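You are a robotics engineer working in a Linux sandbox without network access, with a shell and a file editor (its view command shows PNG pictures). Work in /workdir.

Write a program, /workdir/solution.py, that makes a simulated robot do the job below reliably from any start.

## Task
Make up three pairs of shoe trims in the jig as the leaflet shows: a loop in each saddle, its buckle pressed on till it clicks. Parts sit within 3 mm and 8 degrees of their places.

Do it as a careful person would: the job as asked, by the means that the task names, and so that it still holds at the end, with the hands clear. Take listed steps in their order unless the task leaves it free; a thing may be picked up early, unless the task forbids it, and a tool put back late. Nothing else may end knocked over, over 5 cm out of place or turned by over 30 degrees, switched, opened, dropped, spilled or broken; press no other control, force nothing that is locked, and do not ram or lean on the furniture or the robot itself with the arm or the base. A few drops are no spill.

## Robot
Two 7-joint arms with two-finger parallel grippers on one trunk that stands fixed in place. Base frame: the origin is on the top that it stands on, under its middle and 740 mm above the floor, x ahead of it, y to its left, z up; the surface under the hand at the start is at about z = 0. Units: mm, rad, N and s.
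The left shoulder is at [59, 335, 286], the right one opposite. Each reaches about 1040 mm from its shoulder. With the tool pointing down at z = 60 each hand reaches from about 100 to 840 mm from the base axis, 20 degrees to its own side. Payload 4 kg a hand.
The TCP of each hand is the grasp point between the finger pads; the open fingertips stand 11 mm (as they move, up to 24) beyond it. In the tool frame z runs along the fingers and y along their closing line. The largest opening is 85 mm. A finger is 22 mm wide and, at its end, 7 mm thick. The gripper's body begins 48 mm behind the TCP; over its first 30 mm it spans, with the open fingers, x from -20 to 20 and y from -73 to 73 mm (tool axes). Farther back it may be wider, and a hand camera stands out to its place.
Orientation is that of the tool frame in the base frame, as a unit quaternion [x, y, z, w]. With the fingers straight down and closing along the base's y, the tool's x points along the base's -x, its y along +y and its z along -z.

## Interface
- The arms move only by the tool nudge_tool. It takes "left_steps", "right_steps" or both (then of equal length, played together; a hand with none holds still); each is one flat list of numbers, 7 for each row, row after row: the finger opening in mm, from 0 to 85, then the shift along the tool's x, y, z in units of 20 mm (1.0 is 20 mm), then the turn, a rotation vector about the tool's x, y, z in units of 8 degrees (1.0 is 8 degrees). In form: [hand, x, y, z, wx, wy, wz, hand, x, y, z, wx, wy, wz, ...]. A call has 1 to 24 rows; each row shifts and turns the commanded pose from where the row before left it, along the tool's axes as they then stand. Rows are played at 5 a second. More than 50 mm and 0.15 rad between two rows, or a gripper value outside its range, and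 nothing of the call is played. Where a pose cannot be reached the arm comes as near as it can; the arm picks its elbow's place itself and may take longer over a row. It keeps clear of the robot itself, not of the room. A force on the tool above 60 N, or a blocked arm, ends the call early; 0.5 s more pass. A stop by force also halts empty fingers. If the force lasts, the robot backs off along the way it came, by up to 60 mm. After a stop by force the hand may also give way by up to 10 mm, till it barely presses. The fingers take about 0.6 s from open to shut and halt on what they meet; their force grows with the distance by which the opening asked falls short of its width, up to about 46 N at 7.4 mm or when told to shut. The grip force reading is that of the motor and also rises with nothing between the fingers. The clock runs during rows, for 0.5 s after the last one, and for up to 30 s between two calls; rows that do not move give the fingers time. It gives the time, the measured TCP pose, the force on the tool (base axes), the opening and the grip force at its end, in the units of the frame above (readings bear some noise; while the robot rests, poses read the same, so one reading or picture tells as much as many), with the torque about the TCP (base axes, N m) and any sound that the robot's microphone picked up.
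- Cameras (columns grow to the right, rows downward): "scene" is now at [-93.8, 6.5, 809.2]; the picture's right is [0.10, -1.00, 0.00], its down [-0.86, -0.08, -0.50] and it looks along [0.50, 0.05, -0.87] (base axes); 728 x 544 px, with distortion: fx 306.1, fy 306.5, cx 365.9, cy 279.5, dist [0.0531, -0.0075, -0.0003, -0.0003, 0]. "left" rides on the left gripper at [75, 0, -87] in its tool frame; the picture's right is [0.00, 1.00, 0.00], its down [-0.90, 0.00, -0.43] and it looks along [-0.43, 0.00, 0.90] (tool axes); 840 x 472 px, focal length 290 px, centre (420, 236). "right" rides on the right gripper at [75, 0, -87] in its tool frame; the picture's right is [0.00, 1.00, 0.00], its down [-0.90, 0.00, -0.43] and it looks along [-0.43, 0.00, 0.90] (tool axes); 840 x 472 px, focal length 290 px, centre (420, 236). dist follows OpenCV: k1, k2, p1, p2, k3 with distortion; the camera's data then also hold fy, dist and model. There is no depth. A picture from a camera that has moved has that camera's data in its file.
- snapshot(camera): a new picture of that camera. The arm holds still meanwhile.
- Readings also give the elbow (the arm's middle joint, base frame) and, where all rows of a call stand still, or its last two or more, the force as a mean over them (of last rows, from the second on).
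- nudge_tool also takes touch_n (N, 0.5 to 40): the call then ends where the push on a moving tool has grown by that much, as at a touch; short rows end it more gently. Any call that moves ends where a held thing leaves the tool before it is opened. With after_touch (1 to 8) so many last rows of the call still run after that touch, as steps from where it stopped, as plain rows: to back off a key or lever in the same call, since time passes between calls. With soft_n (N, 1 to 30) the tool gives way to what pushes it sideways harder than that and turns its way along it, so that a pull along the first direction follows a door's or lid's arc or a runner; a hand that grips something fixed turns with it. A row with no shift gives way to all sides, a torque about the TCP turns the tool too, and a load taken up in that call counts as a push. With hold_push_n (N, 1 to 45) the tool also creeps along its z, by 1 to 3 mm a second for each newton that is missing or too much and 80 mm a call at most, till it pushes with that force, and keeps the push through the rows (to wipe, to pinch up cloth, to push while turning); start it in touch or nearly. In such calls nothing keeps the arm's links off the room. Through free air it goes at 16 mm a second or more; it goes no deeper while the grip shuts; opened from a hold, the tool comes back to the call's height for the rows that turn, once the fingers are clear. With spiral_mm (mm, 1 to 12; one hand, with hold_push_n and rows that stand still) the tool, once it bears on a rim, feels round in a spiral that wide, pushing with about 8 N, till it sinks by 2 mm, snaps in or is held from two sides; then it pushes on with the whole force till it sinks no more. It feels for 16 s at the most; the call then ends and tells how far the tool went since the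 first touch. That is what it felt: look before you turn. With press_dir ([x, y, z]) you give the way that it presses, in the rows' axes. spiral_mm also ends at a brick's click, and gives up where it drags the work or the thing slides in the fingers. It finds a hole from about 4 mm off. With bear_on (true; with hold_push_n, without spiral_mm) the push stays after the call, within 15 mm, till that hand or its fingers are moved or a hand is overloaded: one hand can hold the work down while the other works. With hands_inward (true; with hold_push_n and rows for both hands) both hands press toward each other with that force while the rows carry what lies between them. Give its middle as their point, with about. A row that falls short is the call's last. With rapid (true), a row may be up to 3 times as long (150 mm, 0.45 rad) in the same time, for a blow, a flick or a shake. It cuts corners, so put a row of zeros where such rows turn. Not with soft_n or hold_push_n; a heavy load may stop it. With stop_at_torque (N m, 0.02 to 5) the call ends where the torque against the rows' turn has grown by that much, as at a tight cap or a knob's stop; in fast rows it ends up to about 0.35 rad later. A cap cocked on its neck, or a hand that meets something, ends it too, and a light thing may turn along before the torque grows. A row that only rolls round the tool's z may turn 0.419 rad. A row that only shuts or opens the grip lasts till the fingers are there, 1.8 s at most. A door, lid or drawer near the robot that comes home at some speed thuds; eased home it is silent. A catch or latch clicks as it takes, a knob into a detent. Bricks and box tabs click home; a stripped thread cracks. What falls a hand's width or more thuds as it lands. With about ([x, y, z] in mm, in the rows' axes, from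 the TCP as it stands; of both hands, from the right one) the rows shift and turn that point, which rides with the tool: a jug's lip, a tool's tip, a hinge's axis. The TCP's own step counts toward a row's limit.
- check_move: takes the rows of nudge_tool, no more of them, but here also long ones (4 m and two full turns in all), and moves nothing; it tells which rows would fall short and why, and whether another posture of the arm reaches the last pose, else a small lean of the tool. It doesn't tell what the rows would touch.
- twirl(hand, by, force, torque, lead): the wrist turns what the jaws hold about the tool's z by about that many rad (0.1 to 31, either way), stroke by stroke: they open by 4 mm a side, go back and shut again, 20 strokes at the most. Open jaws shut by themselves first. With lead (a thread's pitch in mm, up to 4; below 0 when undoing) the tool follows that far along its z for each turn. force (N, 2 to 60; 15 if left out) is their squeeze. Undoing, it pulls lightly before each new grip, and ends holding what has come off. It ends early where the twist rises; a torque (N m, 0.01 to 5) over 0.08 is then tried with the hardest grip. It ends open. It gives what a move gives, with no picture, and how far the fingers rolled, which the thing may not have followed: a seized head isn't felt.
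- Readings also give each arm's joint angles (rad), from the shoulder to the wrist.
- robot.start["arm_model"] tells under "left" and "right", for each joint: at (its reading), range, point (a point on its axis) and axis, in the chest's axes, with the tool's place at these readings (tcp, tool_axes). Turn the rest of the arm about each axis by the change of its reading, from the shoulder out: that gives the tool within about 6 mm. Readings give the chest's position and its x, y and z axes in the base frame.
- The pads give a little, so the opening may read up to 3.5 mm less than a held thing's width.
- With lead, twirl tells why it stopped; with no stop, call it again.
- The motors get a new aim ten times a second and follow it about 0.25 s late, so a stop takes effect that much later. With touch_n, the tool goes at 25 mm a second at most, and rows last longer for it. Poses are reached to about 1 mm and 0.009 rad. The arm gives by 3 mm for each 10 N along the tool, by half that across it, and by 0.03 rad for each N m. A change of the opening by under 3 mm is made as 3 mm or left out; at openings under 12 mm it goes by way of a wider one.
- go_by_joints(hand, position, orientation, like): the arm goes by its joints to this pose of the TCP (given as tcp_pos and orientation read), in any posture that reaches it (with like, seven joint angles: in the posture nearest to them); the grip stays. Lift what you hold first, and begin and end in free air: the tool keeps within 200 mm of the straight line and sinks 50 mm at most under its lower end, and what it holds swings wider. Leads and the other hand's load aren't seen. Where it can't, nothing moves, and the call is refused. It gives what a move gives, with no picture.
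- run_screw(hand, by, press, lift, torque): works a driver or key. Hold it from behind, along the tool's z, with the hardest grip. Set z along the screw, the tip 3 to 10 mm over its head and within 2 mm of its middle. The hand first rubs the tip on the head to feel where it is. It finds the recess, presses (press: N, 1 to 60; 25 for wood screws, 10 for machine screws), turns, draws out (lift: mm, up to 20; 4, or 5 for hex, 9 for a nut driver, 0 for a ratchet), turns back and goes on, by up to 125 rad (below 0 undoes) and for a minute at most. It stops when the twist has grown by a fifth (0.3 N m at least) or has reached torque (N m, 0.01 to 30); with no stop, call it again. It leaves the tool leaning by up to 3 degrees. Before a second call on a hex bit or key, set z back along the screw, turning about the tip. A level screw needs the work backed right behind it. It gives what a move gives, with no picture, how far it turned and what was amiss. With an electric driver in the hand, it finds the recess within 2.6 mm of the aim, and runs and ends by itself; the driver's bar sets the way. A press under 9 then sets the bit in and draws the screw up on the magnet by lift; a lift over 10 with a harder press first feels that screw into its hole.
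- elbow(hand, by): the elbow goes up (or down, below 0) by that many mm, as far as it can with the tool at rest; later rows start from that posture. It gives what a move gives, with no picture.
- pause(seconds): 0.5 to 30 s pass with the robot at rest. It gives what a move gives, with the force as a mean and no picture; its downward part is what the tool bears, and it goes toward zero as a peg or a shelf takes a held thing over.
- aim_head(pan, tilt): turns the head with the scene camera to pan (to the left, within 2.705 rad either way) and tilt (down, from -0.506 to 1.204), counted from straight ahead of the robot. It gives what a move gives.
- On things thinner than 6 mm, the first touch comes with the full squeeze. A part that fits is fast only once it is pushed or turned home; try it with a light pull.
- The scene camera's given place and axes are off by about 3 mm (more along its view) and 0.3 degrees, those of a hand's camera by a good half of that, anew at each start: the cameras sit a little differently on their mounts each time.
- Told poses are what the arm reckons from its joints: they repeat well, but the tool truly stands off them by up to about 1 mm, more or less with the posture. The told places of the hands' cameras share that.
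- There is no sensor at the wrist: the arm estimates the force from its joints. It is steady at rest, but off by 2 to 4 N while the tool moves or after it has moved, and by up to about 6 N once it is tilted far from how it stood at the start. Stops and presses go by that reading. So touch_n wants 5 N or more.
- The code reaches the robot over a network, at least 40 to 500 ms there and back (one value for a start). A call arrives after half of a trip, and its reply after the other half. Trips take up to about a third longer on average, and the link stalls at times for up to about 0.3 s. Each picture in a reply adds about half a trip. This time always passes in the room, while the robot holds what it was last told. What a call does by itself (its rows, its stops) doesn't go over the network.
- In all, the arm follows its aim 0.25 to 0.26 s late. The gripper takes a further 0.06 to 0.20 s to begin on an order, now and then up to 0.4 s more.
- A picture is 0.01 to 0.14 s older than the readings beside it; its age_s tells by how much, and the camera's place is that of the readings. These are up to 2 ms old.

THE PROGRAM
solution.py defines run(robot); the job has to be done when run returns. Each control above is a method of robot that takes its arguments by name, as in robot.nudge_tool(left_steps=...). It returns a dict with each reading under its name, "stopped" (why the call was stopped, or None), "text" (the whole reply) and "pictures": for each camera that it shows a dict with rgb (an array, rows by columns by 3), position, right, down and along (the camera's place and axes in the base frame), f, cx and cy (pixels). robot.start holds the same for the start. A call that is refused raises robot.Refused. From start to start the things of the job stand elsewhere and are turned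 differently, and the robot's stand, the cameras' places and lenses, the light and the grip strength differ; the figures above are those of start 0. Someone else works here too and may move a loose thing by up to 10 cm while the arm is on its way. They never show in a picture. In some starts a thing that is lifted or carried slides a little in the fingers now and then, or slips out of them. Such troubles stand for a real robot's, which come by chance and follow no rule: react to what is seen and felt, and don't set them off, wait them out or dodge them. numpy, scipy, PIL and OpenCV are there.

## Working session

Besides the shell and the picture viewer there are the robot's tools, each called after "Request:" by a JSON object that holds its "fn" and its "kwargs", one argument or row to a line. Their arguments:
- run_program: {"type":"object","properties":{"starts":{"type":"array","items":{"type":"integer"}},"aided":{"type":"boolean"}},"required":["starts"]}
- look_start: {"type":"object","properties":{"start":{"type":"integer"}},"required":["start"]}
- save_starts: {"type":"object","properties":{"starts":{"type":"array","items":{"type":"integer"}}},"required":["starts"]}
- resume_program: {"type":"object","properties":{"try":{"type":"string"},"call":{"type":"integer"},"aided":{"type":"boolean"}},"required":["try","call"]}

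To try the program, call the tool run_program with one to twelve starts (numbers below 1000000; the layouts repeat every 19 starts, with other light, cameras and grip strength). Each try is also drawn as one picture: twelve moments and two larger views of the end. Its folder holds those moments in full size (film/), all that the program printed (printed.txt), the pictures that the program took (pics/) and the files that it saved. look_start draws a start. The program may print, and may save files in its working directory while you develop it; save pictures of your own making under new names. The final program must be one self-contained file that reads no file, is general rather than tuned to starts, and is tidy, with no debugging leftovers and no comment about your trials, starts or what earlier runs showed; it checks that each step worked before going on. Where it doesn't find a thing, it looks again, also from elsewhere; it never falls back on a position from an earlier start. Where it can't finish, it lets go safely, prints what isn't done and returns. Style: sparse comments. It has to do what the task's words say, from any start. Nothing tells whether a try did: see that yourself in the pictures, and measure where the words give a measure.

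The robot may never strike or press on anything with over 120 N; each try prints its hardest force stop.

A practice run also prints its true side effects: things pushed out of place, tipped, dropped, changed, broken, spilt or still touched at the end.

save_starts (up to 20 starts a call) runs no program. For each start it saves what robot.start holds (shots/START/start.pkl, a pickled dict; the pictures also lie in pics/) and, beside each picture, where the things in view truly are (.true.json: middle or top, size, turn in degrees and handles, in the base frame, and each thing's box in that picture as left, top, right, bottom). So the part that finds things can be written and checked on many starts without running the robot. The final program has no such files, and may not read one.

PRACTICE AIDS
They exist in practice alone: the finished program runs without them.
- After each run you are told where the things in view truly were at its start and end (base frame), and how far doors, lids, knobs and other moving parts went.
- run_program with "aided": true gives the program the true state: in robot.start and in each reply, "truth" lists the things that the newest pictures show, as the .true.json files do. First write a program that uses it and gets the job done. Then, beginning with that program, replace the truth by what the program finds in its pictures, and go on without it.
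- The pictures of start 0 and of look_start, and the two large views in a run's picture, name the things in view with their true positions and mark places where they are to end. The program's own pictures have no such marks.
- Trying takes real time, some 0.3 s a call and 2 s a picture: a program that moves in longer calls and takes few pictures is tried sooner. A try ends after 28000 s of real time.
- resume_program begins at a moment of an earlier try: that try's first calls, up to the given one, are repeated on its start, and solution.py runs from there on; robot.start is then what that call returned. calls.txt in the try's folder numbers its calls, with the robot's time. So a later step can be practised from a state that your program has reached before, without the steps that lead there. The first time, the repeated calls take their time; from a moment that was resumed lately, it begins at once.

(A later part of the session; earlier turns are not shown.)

Request:
{"fn": "run_program", "kwargs": {
  "starts": [0],
  "aided": true
}}

```text
start 0: the program ran to its end; ended at 139 s after 72 calls; force stops 0; side effects: none; picture: runs/026_start0/film.png
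truly, at the start (base frame, mm): slotted loop middle [364.0, 112.0, 21.0], turned -100.0 degrees; slotted loop middle [374.0, 234.0, 15.0], turned -141.0 degrees; slotted loop middle [222.0, -106.0, 12.0], turned 19.0 degrees; slotted loop middle [368.0, 330.0, 6.0], turned 0.0 degrees; slotted loop middle [274.0, 214.0, 24.0], turned 145.0 degrees; slotted loop middle [265.0, 328.0, 6.0], turned -172.0 degrees; pronged buckle middle [203.0, -307.0, 23.0], turned -12.0 degrees; pronged buckle middle [313.0, -204.0, 23.0], turned -11.0 degrees; pronged buckle middle [224.0, -189.0, 23.0], turned -10.0 degrees; pronged buckle middle [302.0, -263.0, 23.0], turned -9.0 degrees; pronged buckle middle [214.0, -248.0, 23.0], turned -8.0 degrees; pronged buckle middle [292.0, -322.0, 23.0], turned -7.0 degrees; leaflet middle [562.0, -81.0, 133.0], turned -100.0 degrees; buckle rest middle [258.0, -255.0, 9.0], turned -100.0 degrees; loop rest middle [285.0, 194.0, 9.0], turned -81.0 degrees; gauge peg middle [355.0, 416.0, 45.0], turned -90.0 degrees
truly, at the end (base frame, mm): slotted loop middle [364.0, 112.0, 21.0], turned -100.0 degrees; slotted loop middle [374.0, 234.0, 15.0], turned -141.0 degrees; slotted loop middle [222.0, -106.0, 12.0], turned 19.0 degrees; slotted loop middle [368.0, 330.0, 6.0], turned 0.0 degrees; slotted loop middle [274.0, 214.0, 24.0], turned 145.0 degrees; slotted loop middle [265.0, 328.0, 6.0], turned -172.0 degrees; pronged buckle middle [204.0, -307.0, 23.0], turned -12.0 degrees; pronged buckle middle [337.0, -241.0, 10.0], turned -10.0 degrees; pronged buckle middle [225.0, -189.0, 23.0], turned -10.0 degrees; pronged buckle middle [397.0, -312.0, 5.0], turned -21.0 degrees; pronged buckle middle [214.0, -248.0, 23.0], turned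 -8.0 degrees; pronged buckle middle [373.0, -311.0, 12.0], turned -17.0 degrees; buckle rest middle [259.0, -256.0, 9.0], turned -100.0 degrees; leaflet middle [562.0, -81.0, 133.0], turned -100.0 degrees; loop rest middle [285.0, 194.0, 9.0], turned -81.0 degrees; gauge peg middle [355.0, 416.0, 45.0], turned -90.0 degrees
dropped [307.0, -236.0, 11.0] -10.0 0
 touch [ 306.8 -234.7   38.7] [-0.2 -1.5  1.7]
 dragged 90.04373547807347 True [ 395.6 -250.8   31.5] [ 0.3 -0.2  0.6] None None
 now [337.0, -241.0, 10.0] -10.0 2
dropped [300.0, -295.0, 11.0] -24.0 0
 touch [ 300.2 -295.    38.7] [ 1.  -2.   2.5]
 dragged 86.69214726681005 True [ 385.3 -310.1   32.3] [-1.  -0.8  0.1] None None
 now [327.0, -300.0, 10.0] -23.0 2
dropped [297.0, -297.0, 15.0] -17.0 9
 touch [ 297.1 -296.9   42.5] [ 0.4 -1.2  2.9]
 dragged 89.2992741705128 True [ 383.8 -312.7   39.7] [-3.5 -0.5  8.9] None None
 now [373.0, -311.0, 12.0] -17.0 3
dropped [214.0, -248.0, 23.0] -8.0 0
 touch [ 241.8 -230.9   79.5] [ 0.4 -2.2  2.9]
 dragged 179.54707837620566 True [ 397.5 -247.5   62. ] [ 0.3 -2.2  1.4] None None
 now [337.0, -241.0, 10.0] -10.0 2
```

```bash
cd /workdir && ls && wc -l src/*.py && cat mk.sh && cat src/p1_geom.py src/p2_view.py src/p3_shapes.py
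```

```text
al
an
bak
base.py
collect.py
dev.py
devtail.py
ed.py
ex1.py
ex10.py
ex2.py
ex3.py
ex4.py
ex5.py
ex6.py
ex7.py
ex8.py
ex9.py
exhead.py
g1.py
g1b.py
g2.py
g2b.py
g2m.py
geo.py
jig0.pkl
lg
mk.sh
pics
runs
shots
solution.py
src
start0
v
vt.py
   72 src/p1_geom.py
   93 src/p2_view.py
  132 src/p3_shapes.py
  228 src/p4_match.py
  150 src/p5_room.py
  145 src/p6_arm.py
  175 src/p7_plan.py
  410 src/p8_job.py
 1405 total
cd /workdir; if [ "$1" = final ]; then cat src/p[1-9]*.py > solution.py; else cat src/p[1-9]*.py devtail.py > solution.py; fi; python -c "import ast;ast.parse(open('solution.py').read())"; wc -l solution.py
"""Make up three pairs of shoe trims: a loop into each saddle of the jig, then a buckle onto each loop.

Lengths are in mm, poses are 4 x 4 matrices in the base frame, and most helpers work on stacks of them.
"""
import copy
import itertools

import cv2
import numpy as np
from scipy.interpolate import CubicSpline
from scipy.optimize import least_squares
from scipy.spatial.transform import Rotation

X, Y, Z = np.eye(3)
DEG = np.pi / 180


# ---------------------------------------------------------------- poses

def pose(shift=(0, 0, 0), turn=(0, 0, 0)):
    """The pose with this translation and rotation vector."""
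    shift, turn = np.broadcast_arrays(np.asarray(shift, float), np.asarray(turn, float))
    T = np.zeros(shift.shape[:-1] + (4, 4))
    T[..., :3, :3] = Rotation.from_rotvec(turn.reshape(-1, 3).copy()).as_matrix().reshape(T[..., :3, :3].shape)
    T[..., :3, 3], T[..., 3, 3] = shift, 1
    return T


def spin(axis, angle):
    return pose(turn=np.asarray(angle)[..., None] * axis)


def frame(x, y, z, origin):
    T = np.zeros(np.shape(x)[:-1] + (4, 4))
    T[..., :3, :], T[..., 3, 3] = np.stack(np.broadcast_arrays(x, y, z, origin), -1), 1
    return T


def inv(T):
    return np.linalg.inv(T)


def moved(T, points):
    return points @ np.swapaxes(T[..., :3, :3], -1, -2) + T[..., None, :3, 3]


def turned(T, vectors):
    return vectors @ np.swapaxes(T[..., :3, :3], -1, -2)


def rotvec(T):
    return Rotation.from_matrix(T[:3, :3]).as_rotvec()


def norm(v):
    return np.linalg.norm(v, axis=-1)


def unit(v):
    return v / np.maximum(norm(v), 1e-9)[..., None]


def dot(a, b):
    return (a * b).sum(-1)


def grid(*axes):
    return np.array(list(itertools.product(*axes)), float)


def wrap(angle):
    return (angle + np.pi) % (2 * np.pi) - np.pi


# ---------------------------------------------------------------- pictures

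AREA = (-120, 680, -820, 820)
CAMERA = frame(Y, unit(np.array([-.9027, 0, -.4303])), unit(np.array([-.4303, 0, .9027])), np.array([75, 0, -87.4]))


def fingertip(opening):
    """How far the fingertips stand beyond the TCP."""
    return np.interp(opening, [0, 15, 29, 40, 55, 70, 85], [23.8, 24.1, 23.5, 22.3, 19.9, 16.2, 10.8])


def cells(area, step):
    return np.stack(np.meshgrid(np.arange(area[0], area[1], step), np.arange(area[2], area[3], step), indexing='ij'), -1)


def within(value, low, high, soft):
    return np.clip(np.minimum(value - low, high - value) / soft + .5, 0, 1)


# Each colour is a range of redness, yellowness and lightness, as logarithms and relative to the table.
COLOURS = {
    'red': lambda r, y, l: within(r, .42, 9, .2) * within(y, -9, .2, .15),
    'tan': lambda r, y, l: within(r - .35 * y, .02, .1, .03) * within(y, .11, .36, .06) * within(l, -.8, 9, .2),
    'black': lambda r, y, l: within(r, -.1, .12, .08) * within(y - .6 * r, -.3, -.03, .07) * within(l, -9, -.45, .4),
    'gold': lambda r, y, l: within(y - 1.3 * r, .16, 9, .12) * within(r, -.03, .45, .05),
    'silver': lambda r, y, l: within(r, -.12, .1, .06) * within(y - .3 * r, -.25, -.025, .04) * within(l, -.35, 9, .25),
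    'table': lambda r, y, l: within(r, -.06, .06, .03) * within(y, -.05, .07, .03) * within(l, -.6, .45, .2),
}


class Lens:
    """What is learnt about one camera: how it sits on its mount, and the colour it gives the table."""

    def __init__(self):
        self.offset, self.table = np.eye(4), None

    def learn_table(self, views):
        tops = [view.from_above(view.rgb, (80, 460, -550, 550), 5, 0) for view in views]
        colours = np.concatenate([top[known] for top, known in tops]).astype(float)
        colours = colours[colours.max(1) < 1.55 * colours.min(1)]
        self.table = np.median(colours, 0)
        for _ in range(4):
            self.table = colours[(abs(np.log((colours + 1) / self.table)) < .2).all(1)].mean(0)


class View:
    def __init__(self, picture, lens, opening=None):
        self.rgb, self.lens, self.opening = picture['rgb'], lens, opening
        self.told = frame(*(np.array(picture[k], float) for k in ('right', 'down', 'along', 'position')))
        self.focal = np.array([picture['f'], picture.get('fy', picture['f'])])
        self.centre = np.array([picture['cx'], picture['cy']]) - .5
        self.radial = picture.get('dist', (0, 0))[:2]
        self.image = cv2.GaussianBlur(self.rgb.astype('f4'), (0, 0), .6)
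        self.likenesses = {}

    def likeness(self, colour):
        if colour not in self.likenesses:
            r, g, b = np.moveaxis(np.log((self.image + 3) / self.lens.table.astype('f4')), -1, 0)
            self.likenesses[colour] = COLOURS[colour](r - g, g - b, g)
        return self.likenesses[colour]

    @property
    def camera(self):
        return self.told @ self.lens.offset

    def pixels(self, points):
        p = moved(inv(self.camera), points)
        a = p[..., :2] / np.maximum(p[..., 2:], 1)
        r2 = np.minimum(dot(a, a), 4)[..., None]
        return self.centre + self.focal * a * (1 + self.radial[0] * r2 + self.radial[1] * r2 ** 2)

    def shows(self, uv):
        """Which pixels lie in the picture and clear of the fingers."""
        ok = ((uv > 4) & (uv < np.array(self.rgb.shape[1::-1]) - 5)).all(-1)
        if self.opening is None:
            return ok
        tip = moved(inv(CAMERA), np.array([[11, 0, fingertip(self.opening)]]))[0]
        a = (uv - self.centre) / self.focal
        between = (abs(a[..., 0]) < (self.opening / 2 + 1) / 135) & (a[..., 1] < .5)
        return ok & ((a[..., 1] < tip[1] / tip[2] - .015) | between)

    def sample(self, image, uv):
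        flat = uv.reshape(-1, uv.shape[-2], 2).astype('f4')
        out = cv2.remap(image, flat, None, cv2.INTER_LINEAR, borderMode=cv2.BORDER_REPLICATE)
        return out.reshape(uv.shape[:-1] + image.shape[2:])

    def from_above(self, image, area, step, z):
        """The image as it would look from straight above if all lay at height z, and where that is known."""
        xy = cells(area, step)
        uv = self.pixels(np.dstack([xy, np.full(xy.shape[:2], z)]))
        return self.sample(image, uv), self.shows(uv)


# ---------------------------------------------------------------- shapes

def mirrored(items):
    """Pairs of points together with their mirror images in x and in y."""
    return np.concatenate([np.array(items, float) * [sx, sy, 1] for sx in (1, -1) for sy in (1, -1)])


def rectangle(x0, x1, y0, y1, z):
    corners = np.array([[x0, y0, z], [x1, y0, z], [x1, y1, z], [x0, y1, z]], float)
    return np.stack([corners, np.roll(corners, -1, 0)], 1)


def dotted(lines, spacing):
    """Points along straight lines, and the direction at each."""
    points, tangents = [], []
    for a, b in lines:
        n = max(1, round(norm(b - a) / spacing))
        points.append(a + (b - a) * (np.arange(n)[:, None] + .5) / n)
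        tangents.append(np.tile(unit(b - a), (n, 1)))
    return np.concatenate(points), np.concatenate(tangents)


class Fixture:
    """A thing made of boxes that stands on the table and is recognised by its upper edges.

    Edges above a given height run anticlockwise round something bright.
    """

    def __init__(self, boxes, lines, levels, bright_above=np.inf):
        self.boxes, self.levels = np.sort(boxes, 1), levels
        self.points, self.tangents = dotted(lines, 6)
        self.bright = self.points[:, 2] > bright_above
        self.sides, self.firmness = np.ones((1, len(self.points)), bool), 1e9

    def hides(self, eye, points):
        ray = (points - eye)[..., None, :] + 1e-9
        a, b = (self.boxes[:, 0] + .3 - eye) / ray, (self.boxes[:, 1] - .3 - eye) / ray
        enter, leave = np.minimum(a, b).max(-1), np.maximum(a, b).min(-1)
        return ((enter < leave) & (enter < .995)).any(-1)

    def outline(self, eye):
        return self.points, self.tangents, ~self.hides(eye, self.points)


SADDLES = grid((44, -44), (64, 0, -64), (0,))
SADDLE_BOXES = mirrored([[(35.2, -1, 0), (37.4, 19.1, 33)], [(25.4, 17, 0), (37.4, 19.1, 33)], [(25.4, -1, 0), (37.4, 19.1, 26)],
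                         [(-1, -1, 0), (26, 9.9, 26)], [(11, -1, 0), (22, 8.8, 30.2)]])
SADDLE_RIMS = np.concatenate([rectangle(x - 1.1, x + 1.1, -17, 17, 33)[1::2] for x in (36.3, -36.3)]
                             + [rectangle(x - 4.6, x + 4.6, y - 1.05, y + 1.05, 33)[::2] for x, y in grid((30, -30), (18.05, -18.05))])
JIG = Fixture(np.concatenate([[[(-106, -100, 0), (93, 100, 12)]]] + [SADDLE_BOXES + s for s in SADDLES]),
              np.concatenate([rectangle(-105.9, 93.1, -99.7, 99.7, 11.3), rectangle(-102.6, -86.5, -60, 60, 12.5)]
                             + [SADDLE_RIMS + s for s in SADDLES]), levels=(12, 33), bright_above=12)
REST = Fixture(np.array([[(-95, -80, 0), (95, 80, 6)]] + [[(-88, y - 9, 0), (88, y + 9, 18)] for y in (-60, 0, 60)], float),
               np.concatenate([rectangle(-95, 95, -79.7, 79.7, 5.5)] + [rectangle(-88, 88, y - 8.8, y + 8.8, 17.8) for y in (-60, 0, 60)]),
               levels=(6, 18))


class Part:
    """A small part, recognised by the outline of its rims. Its length lies along x and its face looks along z.

    Each rim point has a tangent, an outward direction, and a cross-section: half width, half height and rounding.
    """

    def __init__(self, name, rims, face, skin, firmness, seat, sure):
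        self.name, self.face, self.skin, self.firmness, self.seat, self.sure = name, face, skin, firmness, seat, sure
        self.points, tangents, outward, self.sections = (np.concatenate([np.broadcast_to(rim[k], rim[0].shape) for rim in rims])
                                                         for k in range(4))
        self.tangents = unit(tangents)
        self.outward = unit(outward - dot(outward, self.tangents)[:, None] * self.tangents)
        self.upward = np.cross(self.tangents, self.outward)
        outer = (dot(self.outward, self.points) > 9) & (norm(self.points) > 11.6)
        self.sides = (np.array([X, -X, Y, -Y]) @ self.outward.T > .7) & outer
        self.box, self.bright = grid(*zip(skin.min(0), skin.max(0))), np.zeros(len(self.points), bool)

    def squeezed(self, axis, width):
        """The part as it looks when it is pinched to this width along that axis."""
        part, scale = copy.copy(self), np.ones(3)
        scale[axis] = min(1, width / np.ptp(self.skin[:, axis]))
        part.points, part.face = self.points * scale, self.face * scale
        return part

    def outline(self, eye):
        """The outline as seen from there, with tangents that all run the same way round."""
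        normal = unit(np.cross(self.tangents, eye - self.points))
        side = np.sign(dot(normal, self.outward))[..., None]
        facing = np.sign(dot(eye - self.points, self.upward))[..., None]
        wide, high, rounding = self.sections.T[..., None]
        points = self.points + wide * self.outward + high * facing * self.upward + rounding * side * normal
        return points, -self.tangents * side, np.ones(points.shape[:-1], bool)


def loop_arch(x, y=0, lower=0):
    x, y = np.broadcast_arrays(x, y)
    return np.stack([x, y, 6 - 6.2 * (x / 30) ** 2 - .4 * (x / 30) ** 4 - lower], -1)


def loop_shape():
    x = np.linspace(-29, 29, 17)
    sides = [(loop_arch(x, s * 14.52, 1.35), loop_arch(x + .1) - loop_arch(x), s * Y, (0, 1.3, 0)) for s in (1, -1)]
    ends = [(grid((s * 30.3,), np.linspace(-12, 12, 8), (-3.4,)), Y, s * X, (0, 0, 2.5)) for s in (1, -1)]
    face = loop_arch(*grid(np.linspace(-26, 26, 7), (-10, -4, 4, 10)).T, 1.3)
    top = loop_arch(*grid(np.linspace(-32.8, 32.8, 95), np.linspace(-14.5, 14.5, 43)).T)
    under = np.where(abs(top[:, :1]) > 27, top * [1, 1, 0] - 6 * Z, top - 2.7 * Z)
    return Part('loop', sides + ends, face, np.concatenate([top, under]), firmness=300, seat=32, sure=.65)


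def buckle_shape():
    knots = np.array([(25.1, 0), (24.45, 4.5), (21, 8.6), (15, 11.2), (9, 11.95), (4, 11.17), (0, 11)])
    knots = np.concatenate([knots, knots[-2::-1] * [-1, 1]])
    curve = CubicSpline(np.arange(25), np.concatenate([knots, knots[-2::-1] * [1, -1]]), bc_type='periodic')

    def arch(xy):
        return np.column_stack([xy, 1.5 - 4.65 * (xy[:, 0] / 25) ** 2])

    u = np.arange(.3, 24, .6)
    centre, tangents = arch(curve(u)), unit(arch(curve(u + .01)) - arch(curve(u - .01)))
    outward, inner = np.cross(tangents, Z), abs(centre[:, 0]) > 11
    rims = [(centre, tangents, outward, (.35, 0, 2.05)), (centre[inner], tangents[inner], -outward[inner], (.35, 0, 2.05))]
    for s in (1, -1):
        rims += [(grid((s * 10.5,), (-4, -1.5, 1.5, 4), (2.6,)), Y, s * X, 0), (grid((-9, -6, 6, 9), (s * 5.55,), (3.1,)), X, s * Y, 0),
                 (grid((s * 3.6,), (-7.3, 7.3), (2.9,)), Y, s * X, 0)]
    plate = arch(np.concatenate([curve(np.arange(0, 24, .1)) * [1.1, 1.21] * k for k in np.linspace(0, 1, 40)]))
    skin = np.concatenate([plate + 2.3 * Z, np.maximum(plate - 1.5 * Z, [-99, -99, -4.65])])
    return Part('buckle', rims, centre + Z, skin, firmness=10, seat=38, sure=.45)


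LOOP, BUCKLE = loop_shape(), buckle_shape()

# The leaflet's colours for the jig's three columns, from left to right as seen from its label.
WANTED = {LOOP: ('tan', 'black', 'red'), BUCKLE: ('black', 'silver', 'gold')}
```

```bash
cd /workdir && cat src/p4_match.py src/p5_room.py
```

```text
# ---------------------------------------------------------------- finding things

def edge_field(views, area, step, z):
    """The direction of the edges that lie at height z, as a doubled angle, averaged over the views."""
    total, count = 0, 0
    for view in views:
        top, known = view.from_above(view.image, area, step, z)
        top = np.log(top + 20)
        gx, gy = cv2.Sobel(top, -1, 0, 1) / 8, cv2.Sobel(top, -1, 1, 0) / 8
        xx, yy, xy = dot(gx, gx), dot(gy, gy), dot(gx, gy)
        total = total + np.dstack([xx - yy, 2 * xy]) * (known / (xx + yy + .04 ** 2))[..., None]
        count = count + known
    return (total / np.maximum(count, 1)[..., None]).astype('f4')


def match(field, points, weights, step, blur):
    """For every cell, the weighted sum of the field at these points when they are placed there."""
    half = int(norm(points[:, :2]).max() / step) + 2
    kernel = np.zeros((2 * half + 1, 2 * half + 1), 'f4')
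    np.add.at(kernel, tuple(np.round(points[:, :2] / step + half).astype(int).T), weights)
    return cv2.GaussianBlur(cv2.filter2D(field, -1, kernel, borderType=cv2.BORDER_CONSTANT), (0, 0), blur / step)


def edge_match(field, points, tangents, step):
    angle = 2 * np.arctan2(tangents[:, 1], tangents[:, 0])
    return -sum(match(field[..., c], points, wave(angle), step, step / 2) for c, wave in enumerate((np.cos, np.sin)))


def colour_field(views, colour, area, step, z):
    """How much of this colour there is at height z, trusting near and steep views the most."""
    total, count = 0, 1e-3
    for view in views:
        top, known = view.from_above(view.likeness(colour), area, step, z)
        eye = view.camera[:3, 3]
        weight = known * (eye[2] / (dot(cells(area, step) - eye[:2], cells(area, step) - eye[:2]) + eye[2] ** 2) * 300) ** 2
        total, count = total + weight * top, count + weight
    return (total / count).astype('f4')


def peaks(scores, area, step, yaws, count, apart):
    """The best places in a stack of score maps, one map for each yaw: a list of (score, pose)."""
    best, xy, found = scores.max(0), cells(area, step), []
    for _ in range(count):
        i = np.unravel_index(best.argmax(), best.shape)
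        found.append((best[i], pose([*xy[i], 0], Z * yaws[scores[:, i[0], i[1]].argmax()])))
        best = np.where(norm(xy - xy[i]) < apart, -np.inf, best)
    return found


def spot_fixture(shape, views, area, step, yaws, count=1):
    level = abs(shape.points[:, 2:] - shape.levels).argmin(1)
    fields = [edge_field(views, area, step, z) for z in shape.levels]
    scores = np.array([sum(edge_match(field, moved(T, shape.points[level == k]), turned(T, shape.tangents[level == k]), step)
                           for k, field in enumerate(fields)) for T in spin(Z, yaws)])
    return peaks(scores / len(shape.points), area, step, yaws, count, 120)


def spot_part(shape, colour, views, area, step, z, count=1):
    field, yaws = colour_field(views, colour, area, step, z), np.arange(0, 180, 12) * DEG
    beside = shape.points + 5.5 * shape.outward
    beside = beside[abs(beside[:, :2]).max(1) > 17]
    points = np.concatenate([shape.face, beside])
    weights = np.r_[np.full(len(shape.face), 1 / len(shape.face)), np.full(len(beside), -.8 / len(beside))]
    scores = np.array([match(field, moved(T, points), weights, step, 1.5) for T in spin(Z, yaws)])
    return [(score, pose(Z * z) @ T) for score, T in peaks(scores, area, step, yaws, count, 26)]


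TINTS = np.array([[.3, .3, .3], [3, -3, 0], [0, 2, -2]], 'f4').T


def edge_hints(view, shape, points, tangents, reach, colour=None):
    """Search across each model edge for the edge in the picture.

    Gives how many pixels away it is, how that changes as the point moves, and how strong the edge is.
    """
    camera = view.camera
    uv = view.pixels(points)
    along = unit(view.pixels(points + .2 * tangents) - uv)
    across = along[..., ::-1] * [1, -1]
    p = moved(inv(camera), points)
    depth = np.maximum(p[..., 2:], 1)
    rate = turned(camera, np.concatenate([across, -dot(across, p[..., :2])[..., None] / depth], -1)) * view.focal[0] / depth
    step = .5 if reach < 4 else 1
    steps = np.arange(-reach - 3, reach + 3.01, step)
    line = uv[..., None, :] + steps[:, None] * across[..., None, :]
    profile = sum(view.sample(view.image, line + k * along[..., None, :]) for k in (-1, 0, 1)) / 3
    if shape is BUCKLE:
        slope = contrast = norm(np.gradient(np.log(profile + 10) @ TINTS, step, axis=-2))
    else:
        slope = norm(np.gradient(profile, step, axis=-2))
        contrast = slope / (profile.mean(-1) + 25)
    crest = (slope >= np.roll(slope, 1, -1)) & (slope >= np.roll(slope, -1, -1)) & (abs(steps) <= reach)
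    merit = crest * np.minimum(contrast, .15) * np.exp(-(steps / reach) ** 2)
    merit[shape.bright[:, None] & (np.gradient(profile.sum(-1), axis=-1) < 0)] *= .1
    if colour:
        like, k = view.sample(view.likeness(colour), line), round(1.5 / step)
        merit = merit * (.15 + .85 * np.clip(np.roll(like, k, -1) - .6 * np.roll(like, -k, -1), 0, 1))
    k = np.clip(merit.argmax(-1), 1, len(steps) - 2)[..., None]
    before, at, after = (np.take_along_axis(slope, k + d, -1)[..., 0] for d in (-1, 0, 1))
    offset = steps[k[..., 0]] + step * np.clip(.5 * (before - after) / np.minimum(before - 2 * at + after, -1e-6), -1, 1)
    return offset, rate, np.clip(merit.max(-1) / .06, 0, 1), view.shows(uv) & (p[..., 2] > 30)


def solve(jacobian, offsets, weights, scale, stiffness):
    """A robust least-squares step."""
    step = np.zeros(jacobian.shape[:-2] + jacobian.shape[-1:])
    for width in (3 * scale, scale, scale, scale):
        w = weights / (1 + ((offsets - dot(jacobian, step[..., None, :])) / width) ** 2) ** 2
        weighted = np.swapaxes(jacobian * w[..., None], -1, -2)
        step = np.linalg.solve(weighted @ jacobian + np.diag(stiffness), weighted @ offsets[..., None])[..., 0]
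    return step


def twist_rates(T, points, rate):
    """How the offsets change as the frame T shifts along and turns about its own axes."""
    rate = turned(inv(T), rate)
    return np.concatenate([rate, np.cross(moved(inv(T), points), rate)], -1)


FLAT = np.array([.1, .1, 1e9, 1e12, 1e12, 100])
LEVEL = np.array([.3, .3, .3, 1e12, 1e12, 100])
PLANAR = np.array([.3, .3, 1e9, 1e12, 1e12, 100])
PINCHED = np.array([.3, .3, .3, 1e12, 100, 100])
FREE = np.array([.3, .3, .3, 100, 100, 100])


def calibrate(lens, views, jig):
    """Fit the camera's seat on the hand and the jig's pose together. Gives that pose and the share of edges that agree."""
    for reach in (6, 6, 4, 3, 3, 2, 1.5, 1.5):
        found = []
        for view in views:
            points, tangents, visible = JIG.outline(moved(inv(jig), view.camera[None, :3, 3]))
            points = moved(jig, points)
            offset, rate, strength, shown = edge_hints(view, JIG, points, turned(jig, tangents), reach)
            rates = np.hstack([twist_rates(jig, points, rate), -twist_rates(view.camera, points, rate)])
            found.append((rates, offset, strength * visible * shown, visible * shown))
        rates, offsets, weights, counted = map(np.concatenate, zip(*found))
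        step = solve(rates, offsets, weights, reach / 3, np.r_[FLAT, 1, 1, 1, 3e4, 3e4, 3e4])
        jig, lens.offset = jig @ pose(step[:3], step[3:6]), lens.offset @ pose(step[6:9], step[9:])
    return jig, (weights * (abs(offsets) < .6)).sum() / max(counted.sum(), 1)


def refine(shape, views, poses, reaches, stiffness=FREE, colour=None):
    """Pull each of the poses onto the edges in the views. Gives them, and how well each point of the outline agrees.

    A seventh unknown lets the outline swell or shrink, since shiny rims look thinner than they are.
    """
    for reach in reaches:
        found = []
        for view in views:
            points, tangents, visible = shape.outline(moved(inv(poses), view.camera[None, :3, 3]))
            points = moved(poses, points)
            offset, rate, strength, shown = edge_hints(view, shape, points, turned(poses, tangents), reach, colour)
            rates = np.concatenate([twist_rates(poses, points, rate), norm(rate)[..., None]], -1)
            found.append((rates, offset, strength * visible * shown, visible * shown))
        rates, offsets, weights, counted = (np.concatenate(column, 1) for column in zip(*found))
        step = solve(rates, offsets, weights, reach / 3, np.r_[stiffness, shape.firmness * len(views)])
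        poses = poses @ pose(step[:, :3], step[:, 3:6])
    agree = weights * np.exp(-((offsets - dot(rates, step[:, None])) / .8) ** 2)
    sides = np.tile(shape.sides, len(views)).astype(float)
    seen = counted @ sides.T
    weakest = np.where(seen > 2, agree @ sides.T / np.maximum(seen, 1), 1).min(1)
    overall = agree.sum(1) / np.maximum(counted.sum(1), .5 * len(shape.points))
    return poses, overall * np.sqrt(np.minimum(1, weakest / .35 + .1))


def adjusted(shape, views, T, reaches=(5, 4, 3, 2, 2)):
    """The fixture's pose as these views have it, or the old one if they don't show it well."""
    if not views:
        return T
    poses, scores = refine(shape, views, T[None], reaches, FLAT)
    return poses[0] if scores[0] > .3 and norm(poses[0, :3, 3] - T[:3, 3]) < 7 else T


def around(T, radius):
    return T[0, 3] - radius, T[0, 3] + radius, T[1, 3] - radius, T[1, 3] + radius


def coloured(shape, colour, views, poses):
    """How much of the part's face has this colour."""
    uv = [view.pixels(moved(poses, shape.face)) for view in views]
    shown = np.array([view.shows(p) for view, p in zip(views, uv)])
    like = np.array([view.sample(view.likeness(colour), p) for view, p in zip(views, uv)])
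    return (like * shown).sum((0, 2)) / np.maximum(shown.sum((0, 2)), len(shape.face) / 3)


LEANS = pose(turn=np.array([(0, 0, 0), (22, 0, 0), (-22, 0, 0), (0, 18, 0), (0, -18, 0), (50, 0, 0), (-50, 0, 0)]) * DEG)
LIES = np.concatenate([LEANS, spin(X, np.pi) @ LEANS, spin(X, np.array([90, -90]) * DEG)])
NUDGES = pose(np.array([(0, 0, 0), X, -X, Y, -Y]))


def levelled(T):
    """The same pose with its tilt taken out."""
    return pose(T[:3, 3], Z * np.arctan2(T[1, 0], T[0, 0]))


def best_fit(shape, colour, views, poses, stages, stiffness=FREE):
    """Refine the poses in stages of (reaches, how many to keep). Gives the best one and its score."""
    for reaches, keep in stages:
        poses, agree = refine(shape, views, poses, reaches, stiffness, colour)
        scores = agree * np.sqrt(coloured(shape, colour, views, poses))
        best = np.argsort(-scores)[:keep]
        poses, scores = poses[best], scores[best]
    return poses[0], scores[0]


def fit_part(shape, colour, views, near, radius=24):
    """Find the part near there, however it lies. Gives its pose and a score."""
    spots = [spot_part(shape, colour, views, around(near, radius + 45), 1.5, z, 3) for z in (6, 15, 24, 33)]
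    spots = sorted(((s, T) for level in spots for s, T in level if norm(T[:2, 3] - near[:2, 3]) < radius), key=lambda spot: -spot[0])
    spots = np.array([T for _, T in spots[:2]] + [levelled(near)])
    starts = np.concatenate([*(spots[:, None] @ LIES), near[None]])
    T, score = best_fit(shape, colour, views, starts, (((8, 6, 5), 12), ((4, 3, 3), 4), ((2, 2, 2), 1)))
    if shape is BUCKLE:
        starts = np.concatenate([levelled(T) @ NUDGES, spots])
        flat, flat_score = best_fit(shape, colour, views, starts, (((4, 3, 3, 2, 2), 1),), LEVEL)
        if flat_score > .86 * score:
            return flat, flat_score
    return T, score


def best_views(views, T, count=3):
    """The nearest views that show this place whole."""
    rim = moved(pose(T[:3, 3]), ring(28, 0))
    showing = [view for view in views if view.shows(view.pixels(rim)).mean() > .8]
    return sorted(showing, key=lambda view: norm(view.camera[:3, 3] - T[:3, 3]))[:count]


# ---------------------------------------------------------------- keeping clear

def ring(radius, z):
    angle = np.arange(8) * np.pi / 4
    return np.stack([radius * np.cos(angle), radius * np.sin(angle), np.full(8, z)], 1)


def paired(points, opening):
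    one = points + [0, opening / 2, fingertip(opening)]
    return np.concatenate([one, one * [1, -1, 1]])


def fingertips(opening):
    return paired(grid((-11, -5.5, 0, 5.5, 11), (0, 3.5, 7), (0,)), opening)


def fingers(opening):
    """Points on the two fingers, in the tool frame."""
    shaft = np.concatenate([grid((-11, 11), (0, 7), (-5, -12, -20, -29)), grid((-8, 0, 8), (13,), (-5, -12, -20, -29)),
                            grid((-18, 0, 18), (2, 20), (-38,)), grid((-13, 13), (33,), (-42,))])
    return np.concatenate([fingertips(opening), paired(shaft, opening)])


HAND_BODY = np.concatenate([grid((-20, 20), (-35, 0, 35), (-48,)), grid((-14, 14), (-73, 73), (-55, -90)),
                            grid((63, 92), (-16, 16), (-83,)), grid((102,), (-16, 16), (-105,)),
                            grid((-57,), (-20, 20), (-80, -120)), grid((50, 85), (-52, 0, 52), (-140,)),
                            ring(40, -100), ring(40, -150), ring(44, -200), ring(46, -255), ring(48, -310)])


def disc(radius):
    return cv2.getStructuringElement(cv2.MORPH_ELLIPSE, (2 * radius + 1,) * 2)


def index(points):
    i = np.clip(np.round(points[..., 0] - AREA[0]), 0, AREA[1] - AREA[0] - 1)
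    j = np.clip(np.round(points[..., 1] - AREA[2]), 0, AREA[3] - AREA[2] - 1)
    return i.astype(int), j.astype(int)


def gap(heights, points):
    """How far the lowest of these points is above what lies under it."""
    return (points[..., 2] - heights[index(points)]).min(-1)


def robot_heights():
    xy = cells(AREA, 1)
    heights = np.zeros(xy.shape[:2], 'f4')
    heights[norm(xy) < 48] = 100
    heights[(xy[..., 0] < -15) & (abs(xy[..., 1]) < 30)] = 900
    heights[norm(abs(xy - [60, 0]) - [0, 330]) < 48] = 340
    return heights


def leaflet_heights(view, beyond):
    """The leaflets are the white things behind the jig; they lean back from their lower edges."""
    area, step = (beyond, AREA[1], AREA[2], AREA[3]), 4
    top, known = view.from_above(view.rgb / view.lens.table, area, step, 0)
    white = ((top.min(2) > 1.22) & (top.max(2) < 1.3 * top.min(2)) & known).astype('u1')
    white = cv2.morphologyEx(white, cv2.MORPH_CLOSE, np.ones((5, 5), 'u1'))
    white = cv2.morphologyEx(white, cv2.MORPH_OPEN, np.ones((3, 5), 'u1'))
    front = np.where(white.any(0), beyond + step * white.argmax(0), AREA[1] - 30).repeat(step)
    return np.clip(2.2 * (np.arange(AREA[0], AREA[1])[:, None] - front + 8), 0, 275).astype('f4')


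def stamp_fixture(heights, shape, T):
    for low, high in shape.boxes[np.argsort(shape.boxes[:, 1, 2])]:
        corners = moved(T, rectangle(low[0], high[0], low[1], high[1], 0)[:, 0])
        corners = np.round((corners[:, 1::-1] - [AREA[2], AREA[0]]) * 16).astype('i4')
        cv2.fillConvexPoly(heights, corners, float(high[2]), shift=4)


class Item:
    def __init__(self, shape, colour, T, score=1):
        self.shape, self.colour, self.pose, self.score = shape, colour, T, score

    def distance(self, T):
        return norm(self.pose[:3, 3] - T[:3, 3])


class Room:
    """What stands on the table, as far as it is known."""

    def __init__(self, scene, jig):
        self.jig, self.rests, self.loose, self.seated = jig, [], [], {}
        self.walls = np.maximum(robot_heights(), leaflet_heights(scene, jig[0, 3] + 90))
        self.clutter = np.zeros_like(self.walls)
        self.ceiling = np.maximum(cv2.dilate(self.walls, disc(12)) + 12, 72)

    def seat(self, shape, saddle):
        return self.jig @ pose(SADDLES[saddle] + Z * shape.seat)

    def heights(self, without=()):
        heights = np.zeros_like(self.walls)
        for shape, T in [(REST, T) for T in self.rests] + [(JIG, self.jig)]:
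            stamp_fixture(heights, shape, T)
        for item in [*self.loose, *self.seated.values()]:
            if item not in without:
                skin = moved(item.pose, item.shape.skin)
                np.maximum.at(heights, index(skin), skin[:, 2])
        return np.maximum(heights, self.walls)

    def in_place(self, item, saddle):
        error = inv(self.seat(item.shape, saddle)) @ item.pose
        return (norm(error[:2, 3]) < 2.2 and abs(error[2, 3]) < (2.3 if item.shape is LOOP else 4)
                and abs(error[0, 1]) < 5 * DEG and error[2, 2] > np.cos(8 * DEG))

    def taken_for_seated(self, item):
        """Whether this is only another sighting of a part that is already in the jig."""
        return any(item.distance(other.pose) < 14 for other in self.seated.values()
                   if item.shape is LOOP or other.shape is BUCKLE or other.colour == item.colour)

    def settle(self, item):
        """A part can't lie inside what it lies on, and a level buckle can't float: correct the height of its fit."""
        space = gap(cv2.erode(self.heights([item, *self.loose]), disc(2)), moved(item.pose, item.shape.skin))
        if item.shape is BUCKLE and item.pose[2, 2] > .9999 and item.pose[2, 3] < 30 and abs(space) < 2.2:
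            item.pose = pose(-Z * space) @ item.pose
        else:
            item.pose = pose(Z * np.clip(-.3 - space, 0, 3)) @ item.pose

    def find_rests(self, views, area):
        spots = spot_fixture(REST, views, area, 2.5, np.arange(0, 180, 3) * DEG, 5)
        spots = [T for score, T in spots if score > .3 and norm(T[:3, 3] - self.jig[:3, 3]) > 130]
        self.rests = [adjusted(REST, best_views(views, T, 4), T) for T in spots]

    def find_parts(self, views, area):
        found = []
        for shape, colours in WANTED.items():
            for colour in colours:
                for hint, near in spot_part(shape, colour, views, area, 2, 14 if shape is LOOP else 22, 8):
                    showing = best_views(views, near)
                    if hint > .12 and showing and self.walls[index(near[:3, 3])] < 15:
                        found.append(Item(shape, colour, *fit_part(shape, colour, showing, near)))
        self.loose = []
        for item in sorted(found, key=lambda item: -item.score / item.shape.sure):
            known = any(item.distance(other.pose) < 16 or (item.colour == other.colour and item.distance(other.pose) < 27)
                        for other in self.loose)
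            if item.score > .45 * item.shape.sure and -3 < item.pose[2, 3] < 80 and not known and not self.taken_for_seated(item):
                self.loose.append(item)
                self.settle(item)

    def find_clutter(self, views, area):
        """Whatever is neither bare table nor known counts as an obstacle, and so does what was not seen."""
        bare = np.zeros(self.walls.shape, bool)
        seen = (colour_field(views, 'table', area, 2, 0) > .35).repeat(2, 0).repeat(2, 1)
        i, j = index(np.array([area[0], area[2]]))
        bare[i:i + seen.shape[0], j:j + seen.shape[1]] = seen
        unknown = ~bare & (cv2.dilate(self.heights(), disc(12)) == 0)
        self.clutter = 66 * cv2.morphologyEx(unknown.astype('f4'), cv2.MORPH_OPEN, disc(3))
```

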